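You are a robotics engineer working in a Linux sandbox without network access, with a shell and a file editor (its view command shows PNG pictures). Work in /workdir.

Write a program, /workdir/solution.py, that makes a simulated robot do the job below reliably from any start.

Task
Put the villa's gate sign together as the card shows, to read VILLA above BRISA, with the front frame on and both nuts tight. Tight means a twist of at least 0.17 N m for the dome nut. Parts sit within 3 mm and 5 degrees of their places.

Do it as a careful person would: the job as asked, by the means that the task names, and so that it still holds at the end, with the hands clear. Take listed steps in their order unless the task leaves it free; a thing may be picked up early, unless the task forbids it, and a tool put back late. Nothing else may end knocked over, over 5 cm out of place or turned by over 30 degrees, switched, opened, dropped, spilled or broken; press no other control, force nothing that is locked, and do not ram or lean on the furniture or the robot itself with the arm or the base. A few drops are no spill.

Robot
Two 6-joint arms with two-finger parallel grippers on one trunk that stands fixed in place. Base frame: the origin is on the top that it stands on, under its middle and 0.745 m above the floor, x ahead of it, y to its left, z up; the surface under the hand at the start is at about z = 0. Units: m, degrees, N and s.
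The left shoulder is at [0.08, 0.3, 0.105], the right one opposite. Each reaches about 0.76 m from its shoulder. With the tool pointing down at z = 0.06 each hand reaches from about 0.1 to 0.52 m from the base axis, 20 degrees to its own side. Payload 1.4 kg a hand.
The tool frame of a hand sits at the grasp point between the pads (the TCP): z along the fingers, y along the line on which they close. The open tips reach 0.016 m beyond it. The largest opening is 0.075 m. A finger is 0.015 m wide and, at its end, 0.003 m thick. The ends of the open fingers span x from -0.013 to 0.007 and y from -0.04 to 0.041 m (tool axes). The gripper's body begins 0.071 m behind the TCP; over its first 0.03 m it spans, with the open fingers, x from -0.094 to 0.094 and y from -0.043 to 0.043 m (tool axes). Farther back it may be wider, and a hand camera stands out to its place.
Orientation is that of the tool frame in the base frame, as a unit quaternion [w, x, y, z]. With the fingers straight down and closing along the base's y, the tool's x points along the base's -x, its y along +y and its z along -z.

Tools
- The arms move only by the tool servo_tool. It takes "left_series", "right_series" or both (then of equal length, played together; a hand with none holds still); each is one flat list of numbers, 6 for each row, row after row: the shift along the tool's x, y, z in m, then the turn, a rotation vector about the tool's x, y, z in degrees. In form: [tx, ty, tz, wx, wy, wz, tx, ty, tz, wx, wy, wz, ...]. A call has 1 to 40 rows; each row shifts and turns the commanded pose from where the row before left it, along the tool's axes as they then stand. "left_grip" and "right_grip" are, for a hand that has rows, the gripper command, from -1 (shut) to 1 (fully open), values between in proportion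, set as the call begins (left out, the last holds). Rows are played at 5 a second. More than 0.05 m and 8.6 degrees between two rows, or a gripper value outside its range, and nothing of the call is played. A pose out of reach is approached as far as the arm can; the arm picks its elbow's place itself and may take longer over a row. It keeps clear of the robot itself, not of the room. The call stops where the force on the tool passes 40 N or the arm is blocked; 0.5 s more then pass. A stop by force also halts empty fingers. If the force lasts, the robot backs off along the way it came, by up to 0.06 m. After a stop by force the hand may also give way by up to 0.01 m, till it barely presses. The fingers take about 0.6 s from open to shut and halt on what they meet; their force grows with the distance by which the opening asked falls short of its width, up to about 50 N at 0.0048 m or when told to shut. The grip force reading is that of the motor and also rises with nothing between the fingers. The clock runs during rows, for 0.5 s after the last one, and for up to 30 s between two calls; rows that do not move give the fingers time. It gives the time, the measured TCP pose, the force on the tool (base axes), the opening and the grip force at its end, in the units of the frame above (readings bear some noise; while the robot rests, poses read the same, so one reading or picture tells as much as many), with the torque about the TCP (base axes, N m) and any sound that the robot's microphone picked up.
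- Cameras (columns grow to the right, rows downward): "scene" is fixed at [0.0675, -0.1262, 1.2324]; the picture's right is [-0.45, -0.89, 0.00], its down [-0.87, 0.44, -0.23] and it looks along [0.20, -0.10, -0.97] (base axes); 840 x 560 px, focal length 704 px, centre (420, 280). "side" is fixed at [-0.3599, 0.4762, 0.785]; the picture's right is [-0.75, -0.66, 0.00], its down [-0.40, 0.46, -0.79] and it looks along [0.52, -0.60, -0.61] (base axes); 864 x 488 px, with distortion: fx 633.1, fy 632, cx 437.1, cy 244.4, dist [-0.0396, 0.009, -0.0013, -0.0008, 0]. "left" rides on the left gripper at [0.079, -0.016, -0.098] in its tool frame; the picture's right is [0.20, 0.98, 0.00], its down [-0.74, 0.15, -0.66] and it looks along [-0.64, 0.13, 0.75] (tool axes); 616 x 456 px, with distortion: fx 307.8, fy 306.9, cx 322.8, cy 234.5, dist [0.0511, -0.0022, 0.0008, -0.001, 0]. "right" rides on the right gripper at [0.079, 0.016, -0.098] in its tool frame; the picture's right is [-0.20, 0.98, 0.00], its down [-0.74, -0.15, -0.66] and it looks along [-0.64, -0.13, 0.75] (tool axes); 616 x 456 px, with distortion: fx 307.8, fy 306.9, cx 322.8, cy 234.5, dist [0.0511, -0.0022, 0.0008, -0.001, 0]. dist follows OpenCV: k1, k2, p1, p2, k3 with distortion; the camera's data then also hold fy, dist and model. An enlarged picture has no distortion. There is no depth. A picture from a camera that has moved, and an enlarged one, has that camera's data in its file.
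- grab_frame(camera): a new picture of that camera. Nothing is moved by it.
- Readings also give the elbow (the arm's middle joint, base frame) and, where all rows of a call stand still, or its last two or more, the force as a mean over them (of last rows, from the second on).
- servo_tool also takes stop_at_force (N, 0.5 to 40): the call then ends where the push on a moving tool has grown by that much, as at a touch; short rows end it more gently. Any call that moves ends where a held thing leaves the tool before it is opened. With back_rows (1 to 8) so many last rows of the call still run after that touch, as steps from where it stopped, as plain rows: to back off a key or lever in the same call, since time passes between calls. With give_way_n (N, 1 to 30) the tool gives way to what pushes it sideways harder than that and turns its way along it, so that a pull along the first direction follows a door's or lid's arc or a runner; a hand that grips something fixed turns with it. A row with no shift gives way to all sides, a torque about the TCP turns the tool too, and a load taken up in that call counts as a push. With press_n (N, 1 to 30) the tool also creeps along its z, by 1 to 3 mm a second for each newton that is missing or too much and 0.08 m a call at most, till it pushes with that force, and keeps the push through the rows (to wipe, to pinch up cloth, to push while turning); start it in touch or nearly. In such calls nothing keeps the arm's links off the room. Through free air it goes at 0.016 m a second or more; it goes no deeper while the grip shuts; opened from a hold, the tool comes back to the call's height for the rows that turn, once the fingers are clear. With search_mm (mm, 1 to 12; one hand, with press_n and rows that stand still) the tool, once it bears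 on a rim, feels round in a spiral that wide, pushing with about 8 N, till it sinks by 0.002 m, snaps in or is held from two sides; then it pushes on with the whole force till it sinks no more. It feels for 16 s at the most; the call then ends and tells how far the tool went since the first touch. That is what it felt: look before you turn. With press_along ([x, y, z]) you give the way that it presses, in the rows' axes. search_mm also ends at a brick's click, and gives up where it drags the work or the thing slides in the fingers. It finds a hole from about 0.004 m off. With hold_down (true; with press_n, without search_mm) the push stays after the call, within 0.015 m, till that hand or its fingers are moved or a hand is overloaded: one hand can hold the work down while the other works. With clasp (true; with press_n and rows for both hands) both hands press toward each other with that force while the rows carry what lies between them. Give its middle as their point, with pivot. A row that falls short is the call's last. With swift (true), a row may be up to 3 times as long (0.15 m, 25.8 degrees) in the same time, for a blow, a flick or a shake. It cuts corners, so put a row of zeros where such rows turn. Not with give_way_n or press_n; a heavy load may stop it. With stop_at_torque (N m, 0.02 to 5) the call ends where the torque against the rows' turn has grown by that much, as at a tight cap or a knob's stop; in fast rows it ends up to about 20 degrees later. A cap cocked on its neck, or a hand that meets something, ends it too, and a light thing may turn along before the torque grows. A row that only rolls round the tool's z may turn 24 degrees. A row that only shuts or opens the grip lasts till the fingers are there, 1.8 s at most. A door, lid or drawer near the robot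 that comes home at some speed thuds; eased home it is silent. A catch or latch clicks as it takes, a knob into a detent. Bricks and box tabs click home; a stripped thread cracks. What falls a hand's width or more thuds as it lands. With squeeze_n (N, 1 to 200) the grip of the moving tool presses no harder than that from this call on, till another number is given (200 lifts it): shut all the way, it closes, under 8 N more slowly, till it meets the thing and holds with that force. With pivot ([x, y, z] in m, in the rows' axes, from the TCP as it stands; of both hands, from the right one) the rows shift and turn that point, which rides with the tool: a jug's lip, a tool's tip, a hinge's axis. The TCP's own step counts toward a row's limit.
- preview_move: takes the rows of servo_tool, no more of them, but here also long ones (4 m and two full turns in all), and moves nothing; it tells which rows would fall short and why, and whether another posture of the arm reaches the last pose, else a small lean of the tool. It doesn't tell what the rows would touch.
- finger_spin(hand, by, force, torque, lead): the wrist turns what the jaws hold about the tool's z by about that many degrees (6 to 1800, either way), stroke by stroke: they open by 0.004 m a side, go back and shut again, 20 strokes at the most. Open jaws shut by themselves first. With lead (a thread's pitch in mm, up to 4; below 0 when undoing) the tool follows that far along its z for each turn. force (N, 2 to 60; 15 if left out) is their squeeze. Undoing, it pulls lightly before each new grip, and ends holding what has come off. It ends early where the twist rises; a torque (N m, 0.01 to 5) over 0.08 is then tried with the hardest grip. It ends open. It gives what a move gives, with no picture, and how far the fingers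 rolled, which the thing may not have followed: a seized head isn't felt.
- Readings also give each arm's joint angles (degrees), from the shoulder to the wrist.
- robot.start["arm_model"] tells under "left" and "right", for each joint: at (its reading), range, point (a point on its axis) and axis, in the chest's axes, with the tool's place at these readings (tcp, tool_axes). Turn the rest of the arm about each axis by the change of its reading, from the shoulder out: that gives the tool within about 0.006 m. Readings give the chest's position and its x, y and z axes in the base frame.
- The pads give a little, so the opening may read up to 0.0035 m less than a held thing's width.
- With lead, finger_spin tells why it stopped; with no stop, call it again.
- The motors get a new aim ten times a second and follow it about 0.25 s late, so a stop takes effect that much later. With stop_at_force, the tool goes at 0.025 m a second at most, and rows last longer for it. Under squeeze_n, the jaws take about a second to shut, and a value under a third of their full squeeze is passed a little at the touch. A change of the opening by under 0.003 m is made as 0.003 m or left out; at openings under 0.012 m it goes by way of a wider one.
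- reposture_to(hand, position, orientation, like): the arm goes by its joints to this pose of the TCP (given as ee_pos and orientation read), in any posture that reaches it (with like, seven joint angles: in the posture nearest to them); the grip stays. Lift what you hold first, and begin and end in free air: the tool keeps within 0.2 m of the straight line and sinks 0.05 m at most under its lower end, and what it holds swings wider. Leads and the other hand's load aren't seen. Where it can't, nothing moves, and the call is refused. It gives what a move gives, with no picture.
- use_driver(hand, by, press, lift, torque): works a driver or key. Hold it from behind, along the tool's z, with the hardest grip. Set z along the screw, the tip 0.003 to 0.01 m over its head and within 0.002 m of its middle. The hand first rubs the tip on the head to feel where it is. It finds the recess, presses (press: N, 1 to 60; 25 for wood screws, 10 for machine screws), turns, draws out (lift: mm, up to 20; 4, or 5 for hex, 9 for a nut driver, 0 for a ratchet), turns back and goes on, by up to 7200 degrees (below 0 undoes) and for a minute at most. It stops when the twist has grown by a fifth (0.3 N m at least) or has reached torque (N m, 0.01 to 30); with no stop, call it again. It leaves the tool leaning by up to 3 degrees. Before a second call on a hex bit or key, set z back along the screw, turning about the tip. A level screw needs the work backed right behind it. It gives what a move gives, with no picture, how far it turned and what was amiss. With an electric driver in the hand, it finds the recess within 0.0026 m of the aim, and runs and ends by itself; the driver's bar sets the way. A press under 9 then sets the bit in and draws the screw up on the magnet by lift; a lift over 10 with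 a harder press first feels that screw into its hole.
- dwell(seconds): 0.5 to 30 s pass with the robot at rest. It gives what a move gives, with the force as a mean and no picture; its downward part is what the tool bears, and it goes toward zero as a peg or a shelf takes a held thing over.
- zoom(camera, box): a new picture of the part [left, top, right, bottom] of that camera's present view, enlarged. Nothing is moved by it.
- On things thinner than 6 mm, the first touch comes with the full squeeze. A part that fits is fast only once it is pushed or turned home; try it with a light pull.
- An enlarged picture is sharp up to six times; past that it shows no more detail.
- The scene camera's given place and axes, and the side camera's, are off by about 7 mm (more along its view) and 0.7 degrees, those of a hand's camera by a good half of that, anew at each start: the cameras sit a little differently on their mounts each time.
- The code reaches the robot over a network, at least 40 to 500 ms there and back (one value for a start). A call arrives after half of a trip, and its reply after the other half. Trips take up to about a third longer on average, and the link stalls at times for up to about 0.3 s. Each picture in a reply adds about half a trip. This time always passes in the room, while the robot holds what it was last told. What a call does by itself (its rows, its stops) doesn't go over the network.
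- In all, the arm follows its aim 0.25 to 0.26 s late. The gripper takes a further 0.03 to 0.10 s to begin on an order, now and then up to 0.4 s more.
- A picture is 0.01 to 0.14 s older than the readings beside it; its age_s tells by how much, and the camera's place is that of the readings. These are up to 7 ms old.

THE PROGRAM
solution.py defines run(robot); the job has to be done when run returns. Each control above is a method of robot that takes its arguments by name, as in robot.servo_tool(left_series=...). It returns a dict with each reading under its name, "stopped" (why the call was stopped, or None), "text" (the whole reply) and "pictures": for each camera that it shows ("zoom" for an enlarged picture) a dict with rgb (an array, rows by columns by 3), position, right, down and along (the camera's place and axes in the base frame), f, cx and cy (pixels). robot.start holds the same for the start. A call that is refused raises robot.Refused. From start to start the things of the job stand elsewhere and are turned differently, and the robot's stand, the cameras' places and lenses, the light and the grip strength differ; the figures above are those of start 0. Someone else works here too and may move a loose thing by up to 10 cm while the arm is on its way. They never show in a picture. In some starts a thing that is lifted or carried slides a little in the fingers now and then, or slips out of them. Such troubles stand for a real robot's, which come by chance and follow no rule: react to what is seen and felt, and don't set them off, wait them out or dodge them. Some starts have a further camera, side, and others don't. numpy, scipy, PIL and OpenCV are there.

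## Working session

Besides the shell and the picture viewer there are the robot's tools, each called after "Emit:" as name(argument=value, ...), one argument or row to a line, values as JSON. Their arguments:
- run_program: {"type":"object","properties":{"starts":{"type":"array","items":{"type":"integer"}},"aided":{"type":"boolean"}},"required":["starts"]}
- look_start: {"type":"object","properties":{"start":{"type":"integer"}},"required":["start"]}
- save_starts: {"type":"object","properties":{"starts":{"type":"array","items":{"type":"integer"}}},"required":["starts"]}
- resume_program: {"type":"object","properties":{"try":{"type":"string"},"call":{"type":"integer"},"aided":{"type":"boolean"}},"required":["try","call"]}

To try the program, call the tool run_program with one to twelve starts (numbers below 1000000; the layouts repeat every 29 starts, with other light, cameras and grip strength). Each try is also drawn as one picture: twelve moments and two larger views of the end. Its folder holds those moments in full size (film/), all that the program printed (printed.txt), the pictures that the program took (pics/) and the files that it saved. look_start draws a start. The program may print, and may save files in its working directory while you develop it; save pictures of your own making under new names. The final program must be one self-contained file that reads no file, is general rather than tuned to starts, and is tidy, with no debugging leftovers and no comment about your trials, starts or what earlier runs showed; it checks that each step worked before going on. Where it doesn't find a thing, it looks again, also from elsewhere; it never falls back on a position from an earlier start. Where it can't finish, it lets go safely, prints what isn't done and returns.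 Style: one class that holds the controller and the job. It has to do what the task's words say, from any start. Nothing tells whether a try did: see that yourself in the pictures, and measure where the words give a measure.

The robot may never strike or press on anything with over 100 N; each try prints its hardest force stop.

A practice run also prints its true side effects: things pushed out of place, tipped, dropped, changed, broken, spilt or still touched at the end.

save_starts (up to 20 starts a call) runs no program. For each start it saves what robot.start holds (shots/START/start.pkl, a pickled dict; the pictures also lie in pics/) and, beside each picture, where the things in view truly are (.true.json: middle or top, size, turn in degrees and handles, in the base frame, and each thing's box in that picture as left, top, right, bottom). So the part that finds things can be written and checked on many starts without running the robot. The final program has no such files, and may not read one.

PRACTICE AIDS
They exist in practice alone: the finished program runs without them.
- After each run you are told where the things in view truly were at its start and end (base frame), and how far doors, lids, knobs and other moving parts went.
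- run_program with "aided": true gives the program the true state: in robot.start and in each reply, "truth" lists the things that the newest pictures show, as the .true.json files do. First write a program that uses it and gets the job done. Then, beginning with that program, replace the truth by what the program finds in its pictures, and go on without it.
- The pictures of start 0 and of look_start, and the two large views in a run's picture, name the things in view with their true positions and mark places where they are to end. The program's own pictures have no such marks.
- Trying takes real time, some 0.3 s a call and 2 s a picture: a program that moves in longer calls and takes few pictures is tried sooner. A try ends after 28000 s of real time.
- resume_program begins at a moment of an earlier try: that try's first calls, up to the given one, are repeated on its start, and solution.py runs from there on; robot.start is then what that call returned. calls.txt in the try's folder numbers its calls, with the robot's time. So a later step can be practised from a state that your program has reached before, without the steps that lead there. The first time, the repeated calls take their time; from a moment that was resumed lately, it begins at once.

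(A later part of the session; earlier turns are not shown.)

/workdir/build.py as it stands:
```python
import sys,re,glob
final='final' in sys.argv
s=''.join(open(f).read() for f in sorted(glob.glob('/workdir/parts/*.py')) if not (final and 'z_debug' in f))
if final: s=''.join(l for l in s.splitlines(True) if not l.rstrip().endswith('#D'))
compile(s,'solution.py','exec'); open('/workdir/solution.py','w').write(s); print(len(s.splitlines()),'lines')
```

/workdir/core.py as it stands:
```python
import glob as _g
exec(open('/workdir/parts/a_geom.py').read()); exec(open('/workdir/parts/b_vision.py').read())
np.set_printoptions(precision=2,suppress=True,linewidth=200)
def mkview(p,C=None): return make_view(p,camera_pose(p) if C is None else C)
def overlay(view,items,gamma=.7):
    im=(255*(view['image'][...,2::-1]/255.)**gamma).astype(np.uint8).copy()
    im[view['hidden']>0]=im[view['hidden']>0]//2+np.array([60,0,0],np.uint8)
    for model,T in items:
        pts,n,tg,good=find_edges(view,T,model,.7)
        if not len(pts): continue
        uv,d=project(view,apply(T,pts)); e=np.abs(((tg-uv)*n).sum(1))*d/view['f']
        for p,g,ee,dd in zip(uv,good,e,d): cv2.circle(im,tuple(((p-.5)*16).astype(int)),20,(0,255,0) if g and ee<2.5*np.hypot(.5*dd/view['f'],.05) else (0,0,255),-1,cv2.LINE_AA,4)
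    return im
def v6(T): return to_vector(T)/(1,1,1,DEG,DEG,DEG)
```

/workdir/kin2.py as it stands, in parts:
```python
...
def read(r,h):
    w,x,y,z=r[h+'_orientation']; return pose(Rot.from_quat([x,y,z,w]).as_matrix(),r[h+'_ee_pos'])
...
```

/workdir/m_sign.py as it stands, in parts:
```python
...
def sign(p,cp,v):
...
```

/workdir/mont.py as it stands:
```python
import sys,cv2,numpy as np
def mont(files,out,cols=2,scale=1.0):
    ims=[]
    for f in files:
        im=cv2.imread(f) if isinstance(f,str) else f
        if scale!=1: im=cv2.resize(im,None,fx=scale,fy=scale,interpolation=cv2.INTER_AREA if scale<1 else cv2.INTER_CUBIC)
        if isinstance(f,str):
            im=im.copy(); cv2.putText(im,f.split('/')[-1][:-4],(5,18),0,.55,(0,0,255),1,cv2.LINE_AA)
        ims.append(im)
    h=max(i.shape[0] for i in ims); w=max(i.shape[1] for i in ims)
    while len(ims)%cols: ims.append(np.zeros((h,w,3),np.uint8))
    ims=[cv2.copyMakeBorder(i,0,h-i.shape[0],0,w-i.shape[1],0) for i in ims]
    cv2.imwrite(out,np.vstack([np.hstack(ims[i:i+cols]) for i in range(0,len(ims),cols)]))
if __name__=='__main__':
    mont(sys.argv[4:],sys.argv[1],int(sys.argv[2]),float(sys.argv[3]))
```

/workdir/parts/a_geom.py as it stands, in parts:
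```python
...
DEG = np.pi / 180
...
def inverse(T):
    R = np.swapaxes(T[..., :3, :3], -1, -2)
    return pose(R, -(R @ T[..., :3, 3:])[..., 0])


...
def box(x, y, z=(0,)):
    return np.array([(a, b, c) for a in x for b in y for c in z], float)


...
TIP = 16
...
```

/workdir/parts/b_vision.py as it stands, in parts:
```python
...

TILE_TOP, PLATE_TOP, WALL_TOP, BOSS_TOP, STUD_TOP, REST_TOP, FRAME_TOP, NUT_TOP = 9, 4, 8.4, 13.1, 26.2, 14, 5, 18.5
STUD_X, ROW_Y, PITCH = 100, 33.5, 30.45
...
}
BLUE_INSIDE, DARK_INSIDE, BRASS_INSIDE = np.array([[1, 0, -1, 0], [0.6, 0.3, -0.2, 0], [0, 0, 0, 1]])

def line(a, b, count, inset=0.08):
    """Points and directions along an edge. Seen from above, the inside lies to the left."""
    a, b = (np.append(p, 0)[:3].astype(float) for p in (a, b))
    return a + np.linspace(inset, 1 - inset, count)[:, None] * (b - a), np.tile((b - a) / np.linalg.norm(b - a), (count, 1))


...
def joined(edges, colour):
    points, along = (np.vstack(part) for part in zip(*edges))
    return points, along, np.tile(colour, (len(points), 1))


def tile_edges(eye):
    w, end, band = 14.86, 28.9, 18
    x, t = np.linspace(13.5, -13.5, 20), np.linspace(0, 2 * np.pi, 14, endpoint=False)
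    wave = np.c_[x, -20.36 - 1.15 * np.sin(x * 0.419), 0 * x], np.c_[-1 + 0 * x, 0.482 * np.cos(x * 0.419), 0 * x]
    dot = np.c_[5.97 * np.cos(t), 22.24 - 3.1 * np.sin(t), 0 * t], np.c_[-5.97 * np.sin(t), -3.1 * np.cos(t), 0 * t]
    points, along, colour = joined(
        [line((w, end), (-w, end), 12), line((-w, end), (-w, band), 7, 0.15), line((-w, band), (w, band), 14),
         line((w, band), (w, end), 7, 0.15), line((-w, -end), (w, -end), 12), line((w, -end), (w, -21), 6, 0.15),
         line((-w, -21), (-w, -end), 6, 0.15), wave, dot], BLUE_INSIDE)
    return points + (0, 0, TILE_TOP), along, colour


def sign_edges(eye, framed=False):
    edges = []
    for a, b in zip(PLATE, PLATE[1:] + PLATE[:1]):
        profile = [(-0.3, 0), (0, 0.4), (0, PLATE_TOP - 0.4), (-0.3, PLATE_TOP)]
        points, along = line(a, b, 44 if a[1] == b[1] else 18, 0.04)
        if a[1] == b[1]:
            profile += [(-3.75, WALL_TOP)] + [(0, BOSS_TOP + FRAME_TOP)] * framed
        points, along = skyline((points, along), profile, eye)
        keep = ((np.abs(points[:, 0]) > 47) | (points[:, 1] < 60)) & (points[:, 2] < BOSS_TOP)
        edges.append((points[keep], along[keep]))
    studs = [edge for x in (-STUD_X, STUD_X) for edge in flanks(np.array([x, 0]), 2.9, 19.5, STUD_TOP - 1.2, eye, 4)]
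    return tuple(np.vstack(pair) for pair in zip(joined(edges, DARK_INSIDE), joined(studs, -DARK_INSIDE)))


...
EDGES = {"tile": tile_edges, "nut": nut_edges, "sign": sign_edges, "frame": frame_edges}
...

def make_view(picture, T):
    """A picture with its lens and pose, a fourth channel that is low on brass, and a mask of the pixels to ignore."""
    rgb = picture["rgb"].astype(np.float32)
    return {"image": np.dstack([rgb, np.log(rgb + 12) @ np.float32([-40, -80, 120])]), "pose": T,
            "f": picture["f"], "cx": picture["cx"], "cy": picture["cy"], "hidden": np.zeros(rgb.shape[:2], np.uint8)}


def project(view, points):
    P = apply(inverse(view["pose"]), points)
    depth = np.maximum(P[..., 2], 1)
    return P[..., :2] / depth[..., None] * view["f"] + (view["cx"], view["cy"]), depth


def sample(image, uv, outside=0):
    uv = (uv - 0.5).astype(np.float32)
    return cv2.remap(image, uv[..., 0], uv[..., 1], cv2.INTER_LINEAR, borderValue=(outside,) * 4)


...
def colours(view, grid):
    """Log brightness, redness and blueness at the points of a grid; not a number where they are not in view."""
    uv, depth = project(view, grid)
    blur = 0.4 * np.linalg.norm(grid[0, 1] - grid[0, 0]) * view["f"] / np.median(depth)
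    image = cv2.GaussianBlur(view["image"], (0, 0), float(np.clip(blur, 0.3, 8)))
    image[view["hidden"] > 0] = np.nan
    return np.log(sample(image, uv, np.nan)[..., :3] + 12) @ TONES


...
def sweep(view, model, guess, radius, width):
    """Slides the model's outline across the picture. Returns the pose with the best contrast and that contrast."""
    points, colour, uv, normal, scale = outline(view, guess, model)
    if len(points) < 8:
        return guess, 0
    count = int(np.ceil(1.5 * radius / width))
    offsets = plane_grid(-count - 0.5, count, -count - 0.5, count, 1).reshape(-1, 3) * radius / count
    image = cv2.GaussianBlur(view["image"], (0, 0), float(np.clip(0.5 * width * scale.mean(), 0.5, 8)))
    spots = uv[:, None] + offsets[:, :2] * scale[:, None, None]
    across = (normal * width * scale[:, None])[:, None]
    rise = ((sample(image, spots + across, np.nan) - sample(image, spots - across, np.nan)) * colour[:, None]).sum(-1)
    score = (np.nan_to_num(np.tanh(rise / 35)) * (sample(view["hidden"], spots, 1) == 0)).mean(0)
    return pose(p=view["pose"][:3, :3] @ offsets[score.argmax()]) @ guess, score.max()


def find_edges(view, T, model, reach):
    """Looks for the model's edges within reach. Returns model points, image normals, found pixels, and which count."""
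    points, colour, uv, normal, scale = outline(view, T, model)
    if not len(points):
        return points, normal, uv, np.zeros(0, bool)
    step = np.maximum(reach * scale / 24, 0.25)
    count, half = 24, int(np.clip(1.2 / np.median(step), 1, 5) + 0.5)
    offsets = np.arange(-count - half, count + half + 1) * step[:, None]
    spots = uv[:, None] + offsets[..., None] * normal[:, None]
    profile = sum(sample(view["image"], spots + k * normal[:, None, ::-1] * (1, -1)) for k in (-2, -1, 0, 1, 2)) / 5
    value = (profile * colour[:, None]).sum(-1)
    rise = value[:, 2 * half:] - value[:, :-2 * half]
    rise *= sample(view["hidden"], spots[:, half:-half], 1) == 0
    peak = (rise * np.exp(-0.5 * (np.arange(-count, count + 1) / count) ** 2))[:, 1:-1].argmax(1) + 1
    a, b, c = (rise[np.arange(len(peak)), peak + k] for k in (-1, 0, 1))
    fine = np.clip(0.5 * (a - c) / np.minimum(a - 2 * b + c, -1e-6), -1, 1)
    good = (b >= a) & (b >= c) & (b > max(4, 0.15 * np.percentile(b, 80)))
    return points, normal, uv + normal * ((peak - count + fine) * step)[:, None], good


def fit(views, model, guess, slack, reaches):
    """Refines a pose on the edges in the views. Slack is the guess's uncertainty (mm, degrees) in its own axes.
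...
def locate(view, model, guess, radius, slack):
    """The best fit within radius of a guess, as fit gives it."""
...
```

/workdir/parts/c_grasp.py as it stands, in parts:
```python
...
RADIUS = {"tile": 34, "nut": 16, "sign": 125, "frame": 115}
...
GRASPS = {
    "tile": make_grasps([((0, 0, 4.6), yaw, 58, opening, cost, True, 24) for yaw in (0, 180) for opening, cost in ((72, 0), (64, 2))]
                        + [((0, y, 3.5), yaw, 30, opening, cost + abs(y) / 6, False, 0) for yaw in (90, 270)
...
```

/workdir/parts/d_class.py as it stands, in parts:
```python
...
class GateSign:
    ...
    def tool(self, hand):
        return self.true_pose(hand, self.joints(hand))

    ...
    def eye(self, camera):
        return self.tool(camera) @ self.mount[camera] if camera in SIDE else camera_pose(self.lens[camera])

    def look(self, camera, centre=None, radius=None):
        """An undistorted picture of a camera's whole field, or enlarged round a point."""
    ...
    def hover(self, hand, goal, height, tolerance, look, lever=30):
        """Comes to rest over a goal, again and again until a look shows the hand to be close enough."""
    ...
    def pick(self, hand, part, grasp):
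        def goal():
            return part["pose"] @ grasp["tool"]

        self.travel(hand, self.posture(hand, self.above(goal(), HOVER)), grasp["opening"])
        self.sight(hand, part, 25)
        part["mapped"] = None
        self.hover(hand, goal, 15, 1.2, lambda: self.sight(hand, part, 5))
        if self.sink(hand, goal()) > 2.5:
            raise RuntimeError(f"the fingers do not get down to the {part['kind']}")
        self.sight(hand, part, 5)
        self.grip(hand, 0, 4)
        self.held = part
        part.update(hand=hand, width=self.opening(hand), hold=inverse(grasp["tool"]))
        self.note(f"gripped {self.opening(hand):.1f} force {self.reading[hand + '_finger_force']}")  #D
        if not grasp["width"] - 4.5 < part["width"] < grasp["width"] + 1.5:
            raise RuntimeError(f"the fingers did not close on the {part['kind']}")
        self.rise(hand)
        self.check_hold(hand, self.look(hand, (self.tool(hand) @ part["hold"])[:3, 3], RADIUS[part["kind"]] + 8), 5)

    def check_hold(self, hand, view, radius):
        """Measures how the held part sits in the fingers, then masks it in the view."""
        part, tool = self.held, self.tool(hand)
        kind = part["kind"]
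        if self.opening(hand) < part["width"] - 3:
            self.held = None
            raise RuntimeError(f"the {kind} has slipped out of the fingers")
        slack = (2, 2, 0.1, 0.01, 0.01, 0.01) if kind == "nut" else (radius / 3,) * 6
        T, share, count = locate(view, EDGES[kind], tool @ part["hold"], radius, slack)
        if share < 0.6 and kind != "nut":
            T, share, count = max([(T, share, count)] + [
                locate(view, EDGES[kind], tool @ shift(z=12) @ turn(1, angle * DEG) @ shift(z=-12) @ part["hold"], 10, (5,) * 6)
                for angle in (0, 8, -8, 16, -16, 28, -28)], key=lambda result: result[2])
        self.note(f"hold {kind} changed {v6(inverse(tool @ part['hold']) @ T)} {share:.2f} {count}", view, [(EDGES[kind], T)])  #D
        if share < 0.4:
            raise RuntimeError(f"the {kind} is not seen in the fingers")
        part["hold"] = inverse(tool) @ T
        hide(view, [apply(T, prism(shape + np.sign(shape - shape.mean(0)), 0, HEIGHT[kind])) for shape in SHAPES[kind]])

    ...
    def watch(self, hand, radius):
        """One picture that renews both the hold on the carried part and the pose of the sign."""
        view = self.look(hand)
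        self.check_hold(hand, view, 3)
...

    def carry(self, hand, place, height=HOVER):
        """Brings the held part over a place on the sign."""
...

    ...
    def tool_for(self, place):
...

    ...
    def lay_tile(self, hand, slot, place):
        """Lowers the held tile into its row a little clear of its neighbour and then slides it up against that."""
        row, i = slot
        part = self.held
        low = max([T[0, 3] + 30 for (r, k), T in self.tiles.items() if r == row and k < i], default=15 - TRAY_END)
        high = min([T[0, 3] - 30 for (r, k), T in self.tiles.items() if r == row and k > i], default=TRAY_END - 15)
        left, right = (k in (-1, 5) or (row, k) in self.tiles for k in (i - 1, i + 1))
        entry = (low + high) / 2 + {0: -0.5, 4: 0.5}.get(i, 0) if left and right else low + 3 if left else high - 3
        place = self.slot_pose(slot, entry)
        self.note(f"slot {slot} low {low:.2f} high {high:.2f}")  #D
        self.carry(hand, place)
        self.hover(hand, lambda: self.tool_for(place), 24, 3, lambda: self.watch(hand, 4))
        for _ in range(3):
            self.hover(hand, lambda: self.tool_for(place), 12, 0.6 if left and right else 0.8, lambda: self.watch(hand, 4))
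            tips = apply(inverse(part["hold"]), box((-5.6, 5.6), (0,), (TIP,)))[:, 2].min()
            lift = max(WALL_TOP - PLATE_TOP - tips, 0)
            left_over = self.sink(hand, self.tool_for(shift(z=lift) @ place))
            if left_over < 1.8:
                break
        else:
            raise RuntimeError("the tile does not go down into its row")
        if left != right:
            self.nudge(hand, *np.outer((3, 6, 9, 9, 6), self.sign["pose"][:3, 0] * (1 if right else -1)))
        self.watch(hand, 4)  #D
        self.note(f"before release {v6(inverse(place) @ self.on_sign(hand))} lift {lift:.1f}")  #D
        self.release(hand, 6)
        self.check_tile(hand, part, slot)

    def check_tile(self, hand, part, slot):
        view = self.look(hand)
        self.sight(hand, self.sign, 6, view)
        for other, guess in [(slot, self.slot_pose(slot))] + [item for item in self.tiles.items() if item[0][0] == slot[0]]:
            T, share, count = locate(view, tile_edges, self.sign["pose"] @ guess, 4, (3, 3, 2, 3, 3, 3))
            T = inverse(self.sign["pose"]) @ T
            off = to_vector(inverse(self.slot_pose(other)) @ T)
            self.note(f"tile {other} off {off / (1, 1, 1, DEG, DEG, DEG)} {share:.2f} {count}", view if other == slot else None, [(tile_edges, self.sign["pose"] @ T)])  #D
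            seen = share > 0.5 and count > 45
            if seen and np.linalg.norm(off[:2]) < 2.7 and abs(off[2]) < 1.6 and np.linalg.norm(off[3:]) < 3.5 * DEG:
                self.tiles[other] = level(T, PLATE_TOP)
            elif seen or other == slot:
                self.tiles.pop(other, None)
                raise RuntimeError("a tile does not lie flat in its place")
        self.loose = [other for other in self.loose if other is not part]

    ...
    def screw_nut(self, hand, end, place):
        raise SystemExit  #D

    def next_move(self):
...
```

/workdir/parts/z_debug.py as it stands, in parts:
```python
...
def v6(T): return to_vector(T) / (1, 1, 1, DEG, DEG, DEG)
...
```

```bash
cd /workdir; awk '$1>=25 && $1<=135' runs/012_start0/trace.txt | grep -v -E "seen|travel|^[0-9]+ [0-9]+s lag" | cut -c1-130
```

```text
25 42s [21] sight tile moved [ 0.13 -5.03  0.6  -0.65 -0.1  -0.01] 0.95 93
25 42s == tile B at [191. -83. 145.] right cost 1.0 grasp 58 0.0 to (1, 0)
27 48s [23] sight tile moved [-0.32 -0.47 -0.38 -0.08 -0.47  0.12] 0.96 94
29 50s [24] sight tile moved [ 0.02  0.2  -0.24  0.08  0.29 -0.01] 0.91 89
29 50s hover 15: miss 0.72 [ 0.63 -0.34 -0.21 -0.01  0.39  0.07]
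30 53s sunk to [ 1.11 -0.41 -0.67  0.1   0.36 -0.04]
31 53s [25] sight tile moved [ 0.62 -0.32 -0.08 -0.08  0.02  0.15] 0.89 87
32 55s gripped 56.9 force 49.3
34 57s [27] hold tile changed [-0.41  0.07  0.33  0.04  0.12  0.02] 0.86 65
34 57s slot (1, 0) low -61.20 high 61.20
36 64s [29] hold tile changed [ 0.21 -0.06  0.25  0.22 -0.81 -0.04] 0.97 74
36 64s [30] sight sign moved [ 0.67 -0.04  0.85  0.04 -0.06  0.  ] 0.93 38
38 66s [31] hold tile changed [-0.02  0.01  0.13  0.25  0.36 -0.02] 0.93 71
38 66s [32] sight sign moved [-0.86  0.27 -0.07 -0.04 -0.31 -0.09] 0.93 65
38 66s hover 24: miss 0.88 [ 0.85 -0.21  0.66  0.44 -0.63 -0.13]
40 68s [33] hold tile changed [-0.04 -0.01  0.09 -0.03  0.27 -0.07] 0.96 73
40 68s [34] sight sign moved [-0.26 -0.16  0.07  0.07 -0.15  0.03] 0.96 66
40 68s hover 12: miss 1.03 [ 1.01 -0.23 -0.93 -0.08 -0.49  0.07]
42 70s [35] hold tile changed [-0.06 -0.03  0.04 -0.25  0.27  0.06] 0.95 72
42 70s [36] sight sign moved [-0.11  0.41  0.07  0.11 -0.08  0.07] 0.94 65
42 70s hover 12: miss 0.42 [ 0.41 -0.08  0.33 -0.37 -0.44  0.01]
43 73s sunk to [-0.3  -0.22 -0.77 -0.3  -0.52  0.01]
45 74s [37] hold tile changed [-0.02 -0.01 -0.04 -0.05  0.01  0.01] 0.93 71
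45 74s [38] sight sign moved [-2.01 -0.43 -0.8  -0.04 -0.07 -0.02] 0.96 67
45 74s before release [-1.56  0.09  2.05 -0.2  -0.03 -0.24] lift 0.7
48 79s [40] sight sign moved [ 1.5  -0.98  1.46  0.   -0.05  0.08] 0.94 81
48 79s [41] tile (1, 0) off [ 0.37  0.05  0.43  0.13  0.13 -0.48] 0.96 94
48 79s == tile A at [ 192. -392. -114.] right cost 1.1 grasp 58 0.0 to (0, 4)
50 88s [43] sight tile moved [ 0.45  0.96  0.17 -0.37  0.86  0.04] 0.92 90
52 90s [44] sight tile moved [ 0.15  0.27 -0.11  0.04 -0.23 -0.05] 0.87 85
52 90s hover 15: miss 1.13 [ 1.12 -0.11  0.16  0.36  0.6   0.05]
53 92s sunk to [ 0.43  0.57 -0.28  0.23  0.37 -0.05]
54 92s [45] sight tile moved [ 0.47  0.22 -0.45 -0.09 -0.23  0.01] 0.93 91
55 94s gripped 56.9 force 50.1
57 97s [47] hold tile changed [ 0.67  0.01 -0.25  0.2  -0.52  0.03] 0.90 70
57 97s slot (0, 4) low -61.20 high 61.20
59 102s [49] hold tile changed [-0.26 -0.08  0.28 -0.63  0.78 -0.47] 0.91 69
59 102s [50] sight sign moved [ 0.89  1.38  1.09 -0.26  0.97 -0.74] 0.98 47
61 104s [51] hold tile changed [ 0.02  0.02  0.18 -0.24 -0.22 -0.01] 0.96 73
61 104s [52] sight sign moved [-0.05  0.22 -0.48  0.04 -0.15  0.02] 0.93 71
61 104s hover 24: miss 0.58 [-0.4  -0.43  0.06  0.37 -0.04 -0.2 ]
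63 106s [53] hold tile changed [ 0.12 -0.01  0.08  0.18 -0.67  0.03] 0.93 71
63 106s [54] sight sign moved [ 0.23 -0.07 -0.65 -0.1  -0.19  0.13] 0.89 68
63 106s hover 12: miss 0.18 [ 0.1   0.16 -0.42 -0.15 -0.44  0.04]
64 109s sunk to [ 0.61 -0.23 -0.85  0.17 -0.44  0.05]
66 110s [55] hold tile changed [ 0.08  0.02 -0.14  0.16 -0.03  0.04] 0.91 69
66 110s [56] sight sign moved [ 0.44 -0.24 -0.85 -0.11 -0.44  0.2 ] 0.95 70
66 110s before release [ 1.97 -0.74  1.5   0.11  0.89 -0.1 ] lift 0.1
69 115s [58] sight sign moved [-0.9  -0.64  1.34  0.49 -0.1   0.04] 0.95 88
69 115s [59] tile (0, 4) off [ 0.52 -0.53 -0.29 -0.16 -0.29  0.07] 0.93 91
69 115s == tile L at [ 127. -651.  -82.] right cost 1.2 grasp 58 0.0 to (0, 3)
71 120s [61] sight tile moved [ 0.27  0.22  1.55 -0.77 -0.16  0.09] 0.90 88
73 122s [62] sight tile moved [ 0.14 -0.35 -0.2  -0.01 -0.05 -0.05] 0.92 90
73 122s hover 15: miss 0.23 [-0.04 -0.2   0.57  0.12  0.48  0.2 ]
74 125s sunk to [ 1.55 -0.18  1.35  0.12  0.64  0.04]
75 125s [63] sight tile moved [ 0.36  0.56  0.29  0.04 -0.    0.19] 0.88 86
76 127s gripped 57.0 force 50.0
78 130s [65] hold tile changed [ 1.86 -0.02  2.73 -0.04 -0.31  0.21] 0.88 65
78 130s slot (0, 3) low -61.20 high 31.42
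80 136s [67] hold tile changed [-0.   -0.06  0.34 -0.59 -0.12 -0.4 ] 0.99 73
80 136s [68] sight sign moved [-0.19  0.25 -0.28  0.29 -0.23 -0.01] 0.90 75
82 139s [69] hold tile changed [ 0.08  0.01 -0.03  0.07 -0.24 -0.05] 0.89 66
82 139s [70] sight sign moved [ 0.06  0.05 -0.14 -0.04  0.16 -0.04] 0.88 75
82 139s hover 24: miss 0.65 [-0.59 -0.23 -0.9  -0.03 -0.35  0.17]
84 141s [71] hold tile changed [-0.03  0.01  0.05  0.08 -0.07  0.04] 0.85 63
84 141s [72] sight sign moved [ 0.56  0.14 -0.21 -0.15 -0.03 -0.02] 0.89 71
84 141s hover 12: miss 0.76 [ 0.58 -0.49 -0.86 -0.26 -0.23 -0.05]
85 143s sunk to [ 1.25 -0.14 -0.94 -0.18 -0.15 -0.21]
87 145s [73] hold tile changed [-0.03  0.03  0.09  0.25 -0.06  0.1 ] 0.81 60
87 145s [74] sight sign moved [ 0.52 -0.14 -0.89  0.13 -0.03  0.06] 0.86 66
87 145s before release [ 1.49 -0.44  4.43  0.16  0.74  0.35] lift 2.9
90 150s [76] sight sign moved [-0.84 -0.15  1.52 -0.12 -0.04 -0.1 ] 0.96 93
90 150s [77] tile (0, 3) off [-0.43  0.14 -0.07 -0.98  2.19 -0.94] 0.94 92
90 150s tile (0, 4) off [ 0.62 -0.42 -0.18 -0.52  1.2  -0.05] 0.97 95
90 150s == tile L at [328.  28. -41.] right cost 1.6 grasp 58 0.0 to (0, 2)
92 154s [80] sight tile moved [-1.55 -0.5   0.38  0.37  0.12  0.22] 0.92 90
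94 157s [81] sight tile moved [-0.42  0.17 -0.7  -0.19 -0.11 -0.06] 0.90 88
94 157s hover 15: miss 0.75 [-0.02 -0.75 -1.59 -0.22  0.35  0.07]
95 159s sunk to [ 0.26  0.62 -0.4  -0.04  0.17  0.04]
96 159s [82] sight tile moved [-0.54  0.11 -0.04  0.04 -0.03  0.09] 0.92 90
97 161s gripped 56.9 force 49.8
99 164s [84] hold tile changed [-0.32 -0.03  0.23 -0.05 -0.07  0.08] 0.92 72
99 164s slot (0, 2) low -61.20 high 0.02
101 169s [86] hold tile changed [-0.05 -0.03  0.37 -0.46  0.07 -0.34] 0.94 73
101 169s [87] sight sign moved [ 0.28  0.36 -0.26  0.02  0.08 -0.12] 0.92 94
103 171s [88] hold tile changed [ 0.04 -0.02 -0.04 -0.09 -0.1  -0.06] 0.88 69
103 171s [89] sight sign moved [ 0.02  0.07  0.02 -0.12 -0.02 -0.09] 0.86 82
103 171s hover 24: miss 0.82 [-0.26 -0.49 -2.06 -0.32  0.01  0.11]
105 174s [90] hold tile changed [ 0.03  0.02  0.15  0.08 -0.43  0.  ] 0.85 66
105 174s [91] sight sign moved [-0.18  0.03 -0.32  0.22  0.    0.07] 0.90 83
105 174s hover 12: miss 1.15 [-0.72  0.9  -0.68 -0.02 -0.43  0.09]
107 176s [92] hold tile changed [ 0.02  0.01 -0.   -0.01  0.01  0.02] 0.81 63
107 176s [93] sight sign moved [ 0.04  0.09 -0.02 -0.02 -0.04  0.05] 0.91 82
107 176s hover 12: miss 0.92 [-0.57  0.72 -0.23 -0.04  0.1   0.04]
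108 178s sunk to [-0.2  -0.14 -0.83 -0.04  0.26  0.03]
110 180s [94] hold tile changed [ 0.03  0.01 -0.02  0.17 -0.14  0.08] 0.78 61
110 180s [95] sight sign moved [ 0.04  0.31 -0.36  0.01 -0.09  0.06] 1.00 59
110 180s before release [ 3.99 -0.57  1.84  0.23  0.81  0.  ] lift 0.6
113 184s [97] sight sign moved [-0.81 -0.76  1.05  0.09 -0.07  0.02] 0.93 96
113 184s [98] tile (0, 2) off [ 0.64 -0.45 -0.1  -0.81  3.3  -0.21] 0.95 93
113 184s tile (0, 4) off [ 1.   -0.39 -0.17 -0.45  1.24 -0.13] 0.86 84
113 184s tile (0, 3) off [ 0.49  0.31 -0.2  -0.77  4.74 -0.21] 0.82 80
```

```bash
cd /workdir && python3 - <<'EOF'
p='parts/b_vision.py'; s=open(p).read()
a=s.index("def tile_edges"); b=s.index("def sign_edges")
s=s[:a]+'''def tile_edges(eye, sides=True):
    w, end, band = 14.86, 28.9, 18
    x, t = np.linspace(13.5, -13.5, 20), np.linspace(0, 2 * np.pi, 14, endpoint=False)
    wave = np.c_[x, -20.36 - 1.15 * np.sin(x * 0.419), 0 * x], np.c_[-1 + 0 * x, 0.482 * np.cos(x * 0.419), 0 * x]
    dot = np.c_[5.97 * np.cos(t), 22.24 - 3.1 * np.sin(t), 0 * t], np.c_[-5.97 * np.sin(t), -3.1 * np.cos(t), 0 * t]
    edges = [line((w, end), (-w, end), 12), line((-w, band), (w, band), 14), line((-w, -end), (w, -end), 12), wave, dot]
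    if sides:
        edges += [line((-w, end), (-w, band), 7, 0.15), line((w, band), (w, end), 7, 0.15),
                  line((w, -end), (w, -21), 6, 0.15), line((-w, -21), (-w, -end), 6, 0.15)]
    points, along, colour = joined(edges, BLUE_INSIDE)
    return points + (0, 0, TILE_TOP), along, colour


laid_tile_edges = partial(tile_edges, sides=False)


'''+s[b:]
s=s.replace("= 9, 4, 8.4, 13.1, 26.2, 14, 5, 18.5","= 9, 4, 9, 13.1, 26.2, 14, 5, 18.5")
open(p,'w').write(s)
p='parts/c_grasp.py'; s=open(p).read()
s=s.replace("((0, 0, 4.6), yaw, 58","((0, 0, 5.2), yaw, 58")
open(p,'w').write(s)
p='parts/d_class.py'; s=open(p).read()
s=s.replace("box((-5.6, 5.6), (0,), (TIP,)))","box((-5.6, 5.6), (0,), (TIP + 0.6,)))")
s=s.replace("locate(view, tile_edges, self.sign[\"pose\"] @ guess, 4, (3, 3, 2, 3, 3, 3))","locate(view, laid_tile_edges, self.sign[\"pose\"] @ guess, 4, (3, 3, 1.5, 2, 0.7, 3))")
s=s.replace("[(tile_edges, self.sign[\"pose\"] @ T)])","[(laid_tile_edges, self.sign[\"pose\"] @ T)])")
s=s.replace('''            seen = share > 0.5 and count > 45
            if seen and np.linalg.norm(off[:2]) < 2.7 and abs(off[2]) < 1.6 and np.linalg.norm(off[3:]) < 3.5 * DEG:''','''            seen = share > 0.5 and count > 40
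            if seen and (np.abs(off) < (3.2, 1.5, 1.6, 2.8 * DEG, 4 * DEG, 3 * DEG)).all():''')
s=s.replace('''        raise SystemExit  #D
''','''        self.carry(hand, place)
        self.hover(hand, lambda: self.tool_for(place), 16, 3, lambda: self.watch(hand, 4), 12)
        self.hover(hand, lambda: self.tool_for(place), 4, 0.5, lambda: self.watch(hand, 4), 12)
        self.note("nut ready", loud=True)  #D
        raise SystemExit  #D
''')
open(p,'w').write(s)
EOF
python3 build.py && echo "/workdir/runs/012_start0 90" > resume.txt; sed -n 88,92p runs/012_start0/calls.txt
```

```text
1294 lines
88 146.8 s servo_tool
89 149.5 s servo_tool
90 149.7 s zoom
91 154.2 s servo_tool
92 154.4 s zoom
```

Emit:
resume_program(
  try="012_start0",
  call=90,
)

```text
start 0: the program ran to its end; ended at 820 s after 337 calls; force stops 0; side effects: none; picture: runs/013_start0/film.png
truly, at the start (base frame, m): letter tile middle [0.096, -0.519, 0.005], turned -89.0 degrees; letter tile middle [0.446, 0.086, 0.005], turned -62.0 degrees; letter tile middle [0.12, -0.642, 0.005], turned -82.0 degrees; letter tile middle [0.318, 0.033, 0.005], turned -40.0 degrees; letter tile middle [0.184, -0.385, 0.005], turned -114.0 degrees; letter tile middle [0.182, -0.077, 0.005], turned 146.0 degrees; letter tile middle [0.482, -0.333, 0.005], turned -128.0 degrees; letter tile middle [0.33, -0.512, 0.005], turned 163.0 degrees; letter tile middle [0.086, 0.0, 0.005], turned 173.0 degrees; letter tile middle [0.45, -0.004, 0.005], turned 9.0 degrees; front frame middle [0.514, -0.538, 0.017], turned -94.0 degrees; dome nut middle [0.49, -0.136, 0.009], turned 3.0 degrees; dome nut middle [0.539, -0.016, 0.009], turned -134.0 degrees; clay flower pot middle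 [0.435, 0.25, 0.043], turned -90.0 degrees; sign back middle [0.334, -0.25, 0.013], turned -90.0 degrees; frame rest middle [0.514, -0.538, 0.007], turned -94.0 degrees
truly, at the end (base frame, m): letter tile middle [0.353, -0.191, 0.009], turned -90.0 degrees; letter tile middle [0.287, -0.249, 0.009], turned -90.0 degrees; letter tile middle [0.354, -0.281, 0.009], turned -90.0 degrees; letter tile middle [0.354, -0.251, 0.009], turned -90.0 degrees; letter tile middle [0.353, -0.311, 0.009], turned -90.0 degrees; letter tile middle [0.287, -0.189, 0.009], turned -90.0 degrees; letter tile middle [0.286, -0.219, 0.009], turned -90.0 degrees; letter tile middle [0.354, -0.221, 0.009], turned -90.0 degrees; letter tile middle [0.286, -0.279, 0.009], turned -90.0 degrees; letter tile middle [0.286, -0.31, 0.009], turned -90.0 degrees; front frame middle [0.32, -0.251, 0.016], turned -90.0 degrees; dome nut middle [0.49, -0.136, 0.009], turned 3.0 degrees; dome nut middle [0.539, -0.016, 0.009], turned -134.0 degrees; sign back middle [0.335, -0.25, 0.013], turned -90.0 degrees; clay flower pot middle [0.435, 0.25, 0.043], turned -90.0 degrees; frame rest middle [0.514, -0.538, 0.007], turned -94.0 degrees
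Setback: the hand does not settle over its goal
Setback: not found: frame
Setback: not found: frame
Setback: not found: frame
Setback: not found: frame
Setback: not found: frame
Setback: not found: frame
Setback: not found: frame
```

```bash
cd /workdir; grep -E "==|before rel|\] tile \(|frame at|sunk" runs/013_start0/trace.txt | cut -c1-130 | head -50;  grep -n "== frame" runs/013_start0/trace.txt; awk '/== frame/{f=1} f' runs/013_start0/trace.txt | grep -v -E "seen|travel|^[0-9]+ [0-9]+s lag" | head -44 | cut -c1-130
```

```text
91 151s == tile L at [328.  28. -41.] right cost 1.6 grasp 58 0.0 to (0, 2)
96 160s sunk to [ 0.89  0.12  0.19  0.32  0.23 -0.19]
109 179s sunk to [ 0.17  0.05  0.1   0.11 -0.08  0.07]
111 181s before release [3.44 0.13 2.25 0.04 0.31 0.16] lift 1.9
114 185s [99] tile (0, 2) off [ 1.47  0.32 -0.21 -0.79  0.08  0.2 ] 0.94 68
114 185s == tile I at [ 338. -521.  163.] right cost 1.3 grasp 58 0.0 to (0, 1)
119 195s sunk to [-0.19  0.2  -0.85 -0.    0.1   0.04]
134 217s sunk to [ 0.31  0.05 -0.62  0.03  0.02  0.04]
136 219s before release [ 3.32 -0.04  0.92 -0.33 -0.48  0.06] lift 0.6
139 223s [123] tile (0, 1) off [ 1.84  0.1   0.26  0.18 -0.27 -0.12] 0.93 67
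139 223s == tile V at [ 103. -527.  -89.] right cost 1.3 grasp 58 0.0 to (0, 0)
144 236s sunk to [ 0.36 -0.06 -0.29 -0.22 -0.35 -0.11]
161 261s sunk to [ 0.2  -0.82 -0.25  0.26 -0.04  0.07]
162 261s before release [ 0.84 -0.42  2.14 -0.27 -0.31 -0.3 ] lift 1.8
165 265s [150] tile (0, 0) off [ 1.91 -0.65 -0.34 -0.76  0.01 -0.47] 0.92 66
165 265s == tile R at [ 492. -341. -128.] right cost 2.2 grasp 58 0.4 to (1, 1)
172 279s sunk to [-0.22  0.34  0.28  0.07  0.03 -0.24]
185 298s sunk to [-0.9  -0.75 -0.76 -0.19  0.14 -0.56]
187 300s before release [-2.46 -0.36  3.31 -0.02 -0.79  0.13] lift 3.0
190 305s [175] tile (1, 1) off [-0.18 -0.43  0.43  0.18 -0.3  -0.21] 0.93 67
190 305s == tile I at [457.  80. -63.] left cost 11.8 grasp 30 0.9 to [255. -65. 150.]
194 324s == tile I at [457.  80. -63.] left cost 11.4 grasp 30 0.9 to [285. -65. 150.]
199 334s sunk to [-1.22 -0.07  0.25  0.08 -0.09  0.12]
207 350s sunk to [-1.43  0.33 -3.74 -0.12  0.21  0.08]
210 354s == tile I at [287. -65. 150.] right cost 1.1 grasp 58 0.0 to (1, 2)
218 382s sunk to [ 0.15  0.1  -1.02  0.07  0.35  0.26]
230 404s sunk to [-0.72  0.57  0.01  0.17  0.03  0.14]
232 406s before release [-3.97  0.32  0.76 -0.36  0.56 -0.68] lift 0.8
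235 410s [204] tile (1, 2) off [-1.1   0.33  0.24 -0.74  0.11 -0.08] 0.96 69
235 410s == tile S at [ 94.  -5. 172.] right cost 4.7 grasp 58 1.8 to (1, 3)
242 424s sunk to [-0.14 -1.23  0.1  -0.06  0.09 -0.08]
255 444s sunk to [ 0.18  0.22 -0.98  0.02 -0.22 -0.09]
257 446s before release [-2.54 -0.05  3.24 -0.39 -1.49 -0.05] lift 1.8
260 451s [227] tile (1, 3) off [-1.54 -0.19  0.73  0.37  0.01  0.05] 0.93 67
260 451s == tile A at [461. -11.   8.] right cost 5.1 grasp 58 1.8 to (1, 4)
265 461s sunk to [-0.12  0.32 -0.34 -0.09 -0.02 -0.17]
280 482s sunk to [ 0.32  0.2  -1.83  0.01  0.2   0.09]
281 482s before release [-0.32  0.07  4.53  0.07  0.15 -0.09] lift 3.2
284 487s [252] tile (1, 4) off [-0.69 -0.16  0.17 -0.14  0.19 -0.24] 0.97 70
284 487s == frame None at [ 524. -548.  -95.] right cost 12.4 grasp 10.7 5.0 to [ 329. -257.  -90.]
289 500s sunk to [-1.8   0.23  2.18 -0.11 -0.01 -0.03]
310 533s sunk to [ 0.35 -0.6  -2.61  0.07 -0.15 -0.36]
311 533s frame at 2.6: [ 0.66 -0.85  4.54 -0.46 -0.7  -0.16]
301:284 487s == frame None at [ 524. -548.  -95.] right cost 12.4 grasp 10.7 5.0 to [ 329. -257.  -90.]
284 487s == frame None at [ 524. -548.  -95.] right cost 12.4 grasp 10.7 5.0 to [ 329. -257.  -90.]
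286 495s [258] sight frame moved [-1.29 -2.55  0.83  0.05 -0.52  0.1 ] 0.61 156
288 497s [259] sight frame moved [ 0.1   0.37 -0.01  0.16  0.09  0.04] 0.70 164
288 497s hover 15: miss 1.10 [-0.89  0.65 -0.25 -0.03 -0.09  0.13]
289 500s sunk to [-1.8   0.23  2.18 -0.11 -0.01 -0.03]
290 500s [260] sight frame moved [-1.28  0.54 -0.33 -0.18 -0.13  0.19] 0.77 162
291 502s gripped 10.6 force 50.1
293 505s [262] hold frame changed [ 0.89 -0.1   1.91 -1.36 -0.26  0.14] 0.88 173
295 510s [263] hold frame changed [ 0.01 -0.02 -0.15 -0.03 -0.04 -0.02] 0.77 150
295 510s [264] sight sign moved [ 0.53  0.95  1.13 -0.27 -0.55 -0.28] 0.86 166
297 513s [265] hold frame changed [-0.02  0.04 -0.03 -0.07  0.02  0.01] 0.74 146
297 513s [266] sight sign moved [-0.6   0.05 -0.17  0.01  0.09  0.11] 0.87 164
297 513s hover 30: miss 1.21 [ 1.21  0.11  0.25 -0.21  0.15 -0.09]
299 515s [267] hold frame changed [ 0.37 -1.04  1.1  -0.45 -0.23 -0.38] 0.56 110
299 515s [268] sight sign moved [ 0.27  0.28  0.04  0.06 -0.16 -0.02] 0.82 152
299 515s hover 17: miss 1.85 [ 1.15  1.42 -1.32 -0.55  0.08  0.26]
301 518s [269] hold frame changed [ 0.29 -0.65  0.86 -0.27 -0.27 -0.2 ] 0.58 114
301 518s [270] sight sign moved [-0.21  0.08 -0.    0.12 -0.01  0.03] 0.80 151
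301 518s hover 17: miss 1.74 [ 0.87  1.43 -2.08 -0.46  0.5   0.17]
303 521s [271] hold frame changed [-0.74  1.78 -2.34  0.72  0.67  0.55] 0.61 119
303 521s [272] sight sign moved [ 0.07  0.18 -0.26  0.08  0.05 -0.07] 0.81 150
303 521s hover 17: miss 2.18 [ 1.38 -1.62  2.62  1.   -0.61 -0.45]
305 524s [273] hold frame changed [-0.07  0.37 -0.46  0.1   0.12  0.05] 0.61 119
305 524s [274] sight sign moved [-0.32 -0.21 -0.09 -0.07 -0.02  0.04] 0.84 153
305 524s hover 17: miss 1.71 [-0.48 -1.61  1.13  0.18 -0.29 -0.12]
307 527s [275] hold frame changed [ 0.49 -1.47  1.93 -0.65 -0.55 -0.39] 0.57 113
307 527s [276] sight sign moved [ 0.28  0.16  0.16 -0.09  0.08 -0.02] 0.81 150
307 527s hover 17: miss 1.88 [-1.07  1.46 -2.88 -0.55  0.5   0.39]
309 530s [277] hold frame changed [-0.45  1.15 -1.57  0.46  0.44  0.36] 0.59 116
309 530s [278] sight sign moved [-0.1   0.15 -0.15  0.19 -0.06  0.08] 0.84 160
309 530s hover 17: miss 0.97 [-0.46 -0.82  1.24  0.39 -0.32 -0.36]
310 533s sunk to [ 0.35 -0.6  -2.61  0.07 -0.15 -0.36]
311 533s [279] hold frame changed [ 0.59 -1.31  1.78 -0.45 -0.72 -0.54] 0.44 88
311 533s [280] sight sign moved [-0.18  0.11 -0.05  0.08  0.12 -0.02] 0.82 124
311 533s frame at 2.6: [ 0.66 -0.85  4.54 -0.46 -0.7  -0.16]
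313 537s [282] hold frame changed [-0.61  1.49 -1.94  0.35  0.66  0.55] 0.59 116
313 537s [283] sight sign moved [-0.02 -0.26  0.1  -0.05 -0.09  0.06] 0.81 152
313 537s hover 17: miss 1.36 [ 0.61 -1.13  2.51  0.21 -0.94 -0.5 ]
315 540s [284] hold frame changed [ 0.54 -1.46  1.76 -0.52 -0.52 -0.43] 0.57 112
315 540s [285] sight sign moved [ 0.09 -0.02  0.18 -0.14  0.03  0.03] 0.80 150
315 540s hover 17: miss 1.56 [ 0.35  1.47 -1.47 -0.37  0.58  0.36]
317 543s [286] hold frame changed [-0.55  1.4  -1.81  0.51  0.54  0.41] 0.63 123
317 543s [287] sight sign moved [-0.26  0.03 -0.12  0.11 -0.02 -0.08] 0.81 153
317 543s hover 17: miss 1.36 [ 0.4  -1.23  2.1   0.47 -0.55 -0.37]
```

```bash
cd /workdir && python3 mont.py view/a.png 2 1.05 runs/013_start0/n0{258,262,265,269,270,279}.jpg
```

```text
(no output)
```

View /workdir/view/a.png

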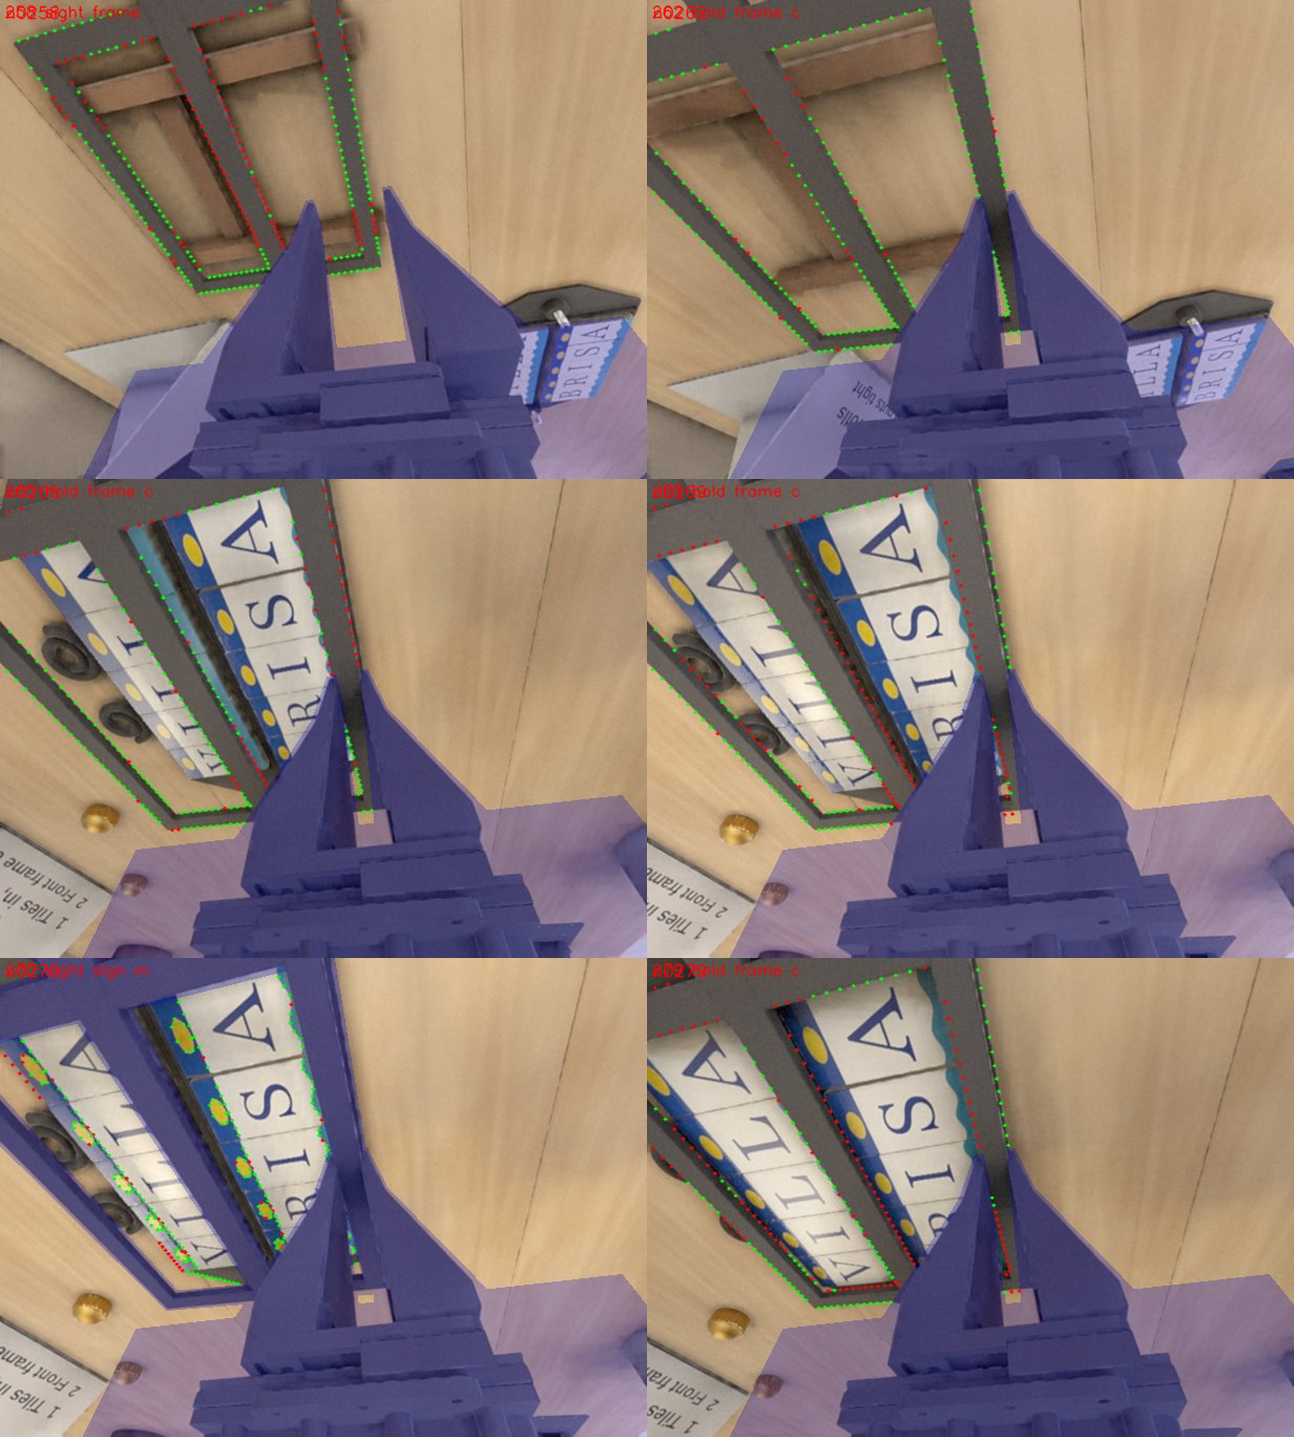

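```bash
cd /workdir && python3 - <<'EOF'
p='parts/b_vision.py'; s=open(p).read()
s=s.replace("BLUE_INSIDE, DARK_INSIDE, BRASS_INSIDE = np.array([[1, 0, -1, 0], [0.6, 0.3, -0.2, 0], [0, 0, 0, 1]])","BLUE_INSIDE, DARK_INSIDE, BRASS_INSIDE = np.eye(3)")
a=s.index("def make_view"); b=s.index("def project")
s=s[:a]+'''def make_view(picture, T):
    """A picture with its lens and pose, cues that are low on blue, on iron and on brass, and a mask of what to ignore."""
    rgb = picture["rgb"].astype(np.float32)
    cues = rgb[..., 0] - rgb[..., 2], rgb.max(-1) - 0.4 * rgb.min(-1), np.log(rgb + 12) @ np.float32([-40, -80, 120])
    return {"image": rgb, "cues": np.dstack(cues), "hidden": np.zeros(rgb.shape[:2], np.uint8), "pose": T,
            "f": picture["f"], "cx": picture["cx"], "cy": picture["cy"]}


'''+s[b:]
s=s.replace("sample(image, uv, np.nan)[..., :3] + 12","sample(image, uv, np.nan) + 12")
s=s.replace('''    image = cv2.GaussianBlur(view["image"], (0, 0), float(np.clip(0.5 * width''','''    image = cv2.GaussianBlur(view["cues"], (0, 0), float(np.clip(0.5 * width''')
s=s.replace('''sum(sample(view["image"], spots + k''','''sum(sample(view["cues"], spots + k''')
open(p,'w').write(s)
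p='parts/d_class.py'; s=open(p).read()
s=s.replace('''        slack = (2, 2, 0.1, 0.01, 0.01, 0.01) if kind == "nut" else (radius / 3,) * 6
        T, share, count = locate(view, EDGES[kind], tool @ part["hold"], radius, slack)
''','''        slack = (2, 2, 0.1, 0.01, 0.01, 0.01) if kind == "nut" else (radius / 2,) * 6
        same = fit([view], EDGES[kind], tool @ part["hold"], slack, (0.6, 0.6))
        T, share, count = locate(view, EDGES[kind], tool @ part["hold"], radius, slack)
        if count < 1.05 * same[2]:
            T, share, count = same
''')
s=s.replace('''        self.note(f"gripped {''','''        _v = self.look(hand, part["pose"][:3, 3], RADIUS[part["kind"]] + 8); _r = locate(_v, EDGES[part["kind"]], part["pose"], 3, (3,) * 6)  #D
        self.note(f"grip moved it {v6(inverse(part['pose']) @ _r[0])} {_r[1]:.2f}; planned {v6(inverse(self.tool(hand) @ part['hold']) @ _r[0])}", _v, [(EDGES[part["kind"]], _r[0])])  #D
        self.note(f"gripped {''')
open(p,'w').write(s)
EOF
python3 build.py && echo "/workdir/runs/013_start0 284" > resume.txt; ls runs/013_start0/state*; sed -n 282,286p runs/013_start0/calls.txt; cat t4.py | head -30
```

```text
1300 lines
runs/013_start0/state0091.pkl
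runs/013_start0/state0114.pkl
runs/013_start0/state0139.pkl
runs/013_start0/state0165.pkl
runs/013_start0/state0190.pkl
runs/013_start0/state0194.pkl
runs/013_start0/state0210.pkl
runs/013_start0/state0235.pkl
runs/013_start0/state0260.pkl
runs/013_start0/state0284.pkl
runs/013_start0/state0343.pkl
runs/013_start0/state0357.pkl
runs/013_start0/state0371.pkl
runs/013_start0/state0385.pkl
runs/013_start0/state0399.pkl
runs/013_start0/state0413.pkl
runs/013_start0/state0427.pkl
282 484.0 s servo_tool
283 486.8 s servo_tool
284 486.9 s zoom
285 494.6 s servo_tool
286 494.8 s zoom
from core import *; import pickle,json,time
from tools_plot import things
N={'tile':'letter tile','nut':'dome nut','sign':'sign back','frame':'front frame'}
def sview(s):
    d=pickle.load(open(f'shots/{s}/start.pkl','rb')); return mkview(d['pictures']['scene'])
if __name__=='__main__':
  for s in range(0,29,2):
    v=sview(s); th=things(s); out=f'{s:2d}'; t=time.time()
    for k in N:
        f=spot(v,k,14*(k=='frame'),(-50,640,-740,740)); c=np.array([x['centre'][:2] for x in th if x['name']==N[k]]).reshape(-1,2)*1000
        out+=f' |{k[0]}{len(c)} '+' '.join((f'{sc*100:.0f}' if len(c) and np.linalg.norm(c-T[:2,3],axis=1).min()<42 else f'({sc*100:.0f})') for sc,T in f[:{'tile':12,'nut':4}.get(k,2)])
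    print(out,round(time.time()-t,1))
```

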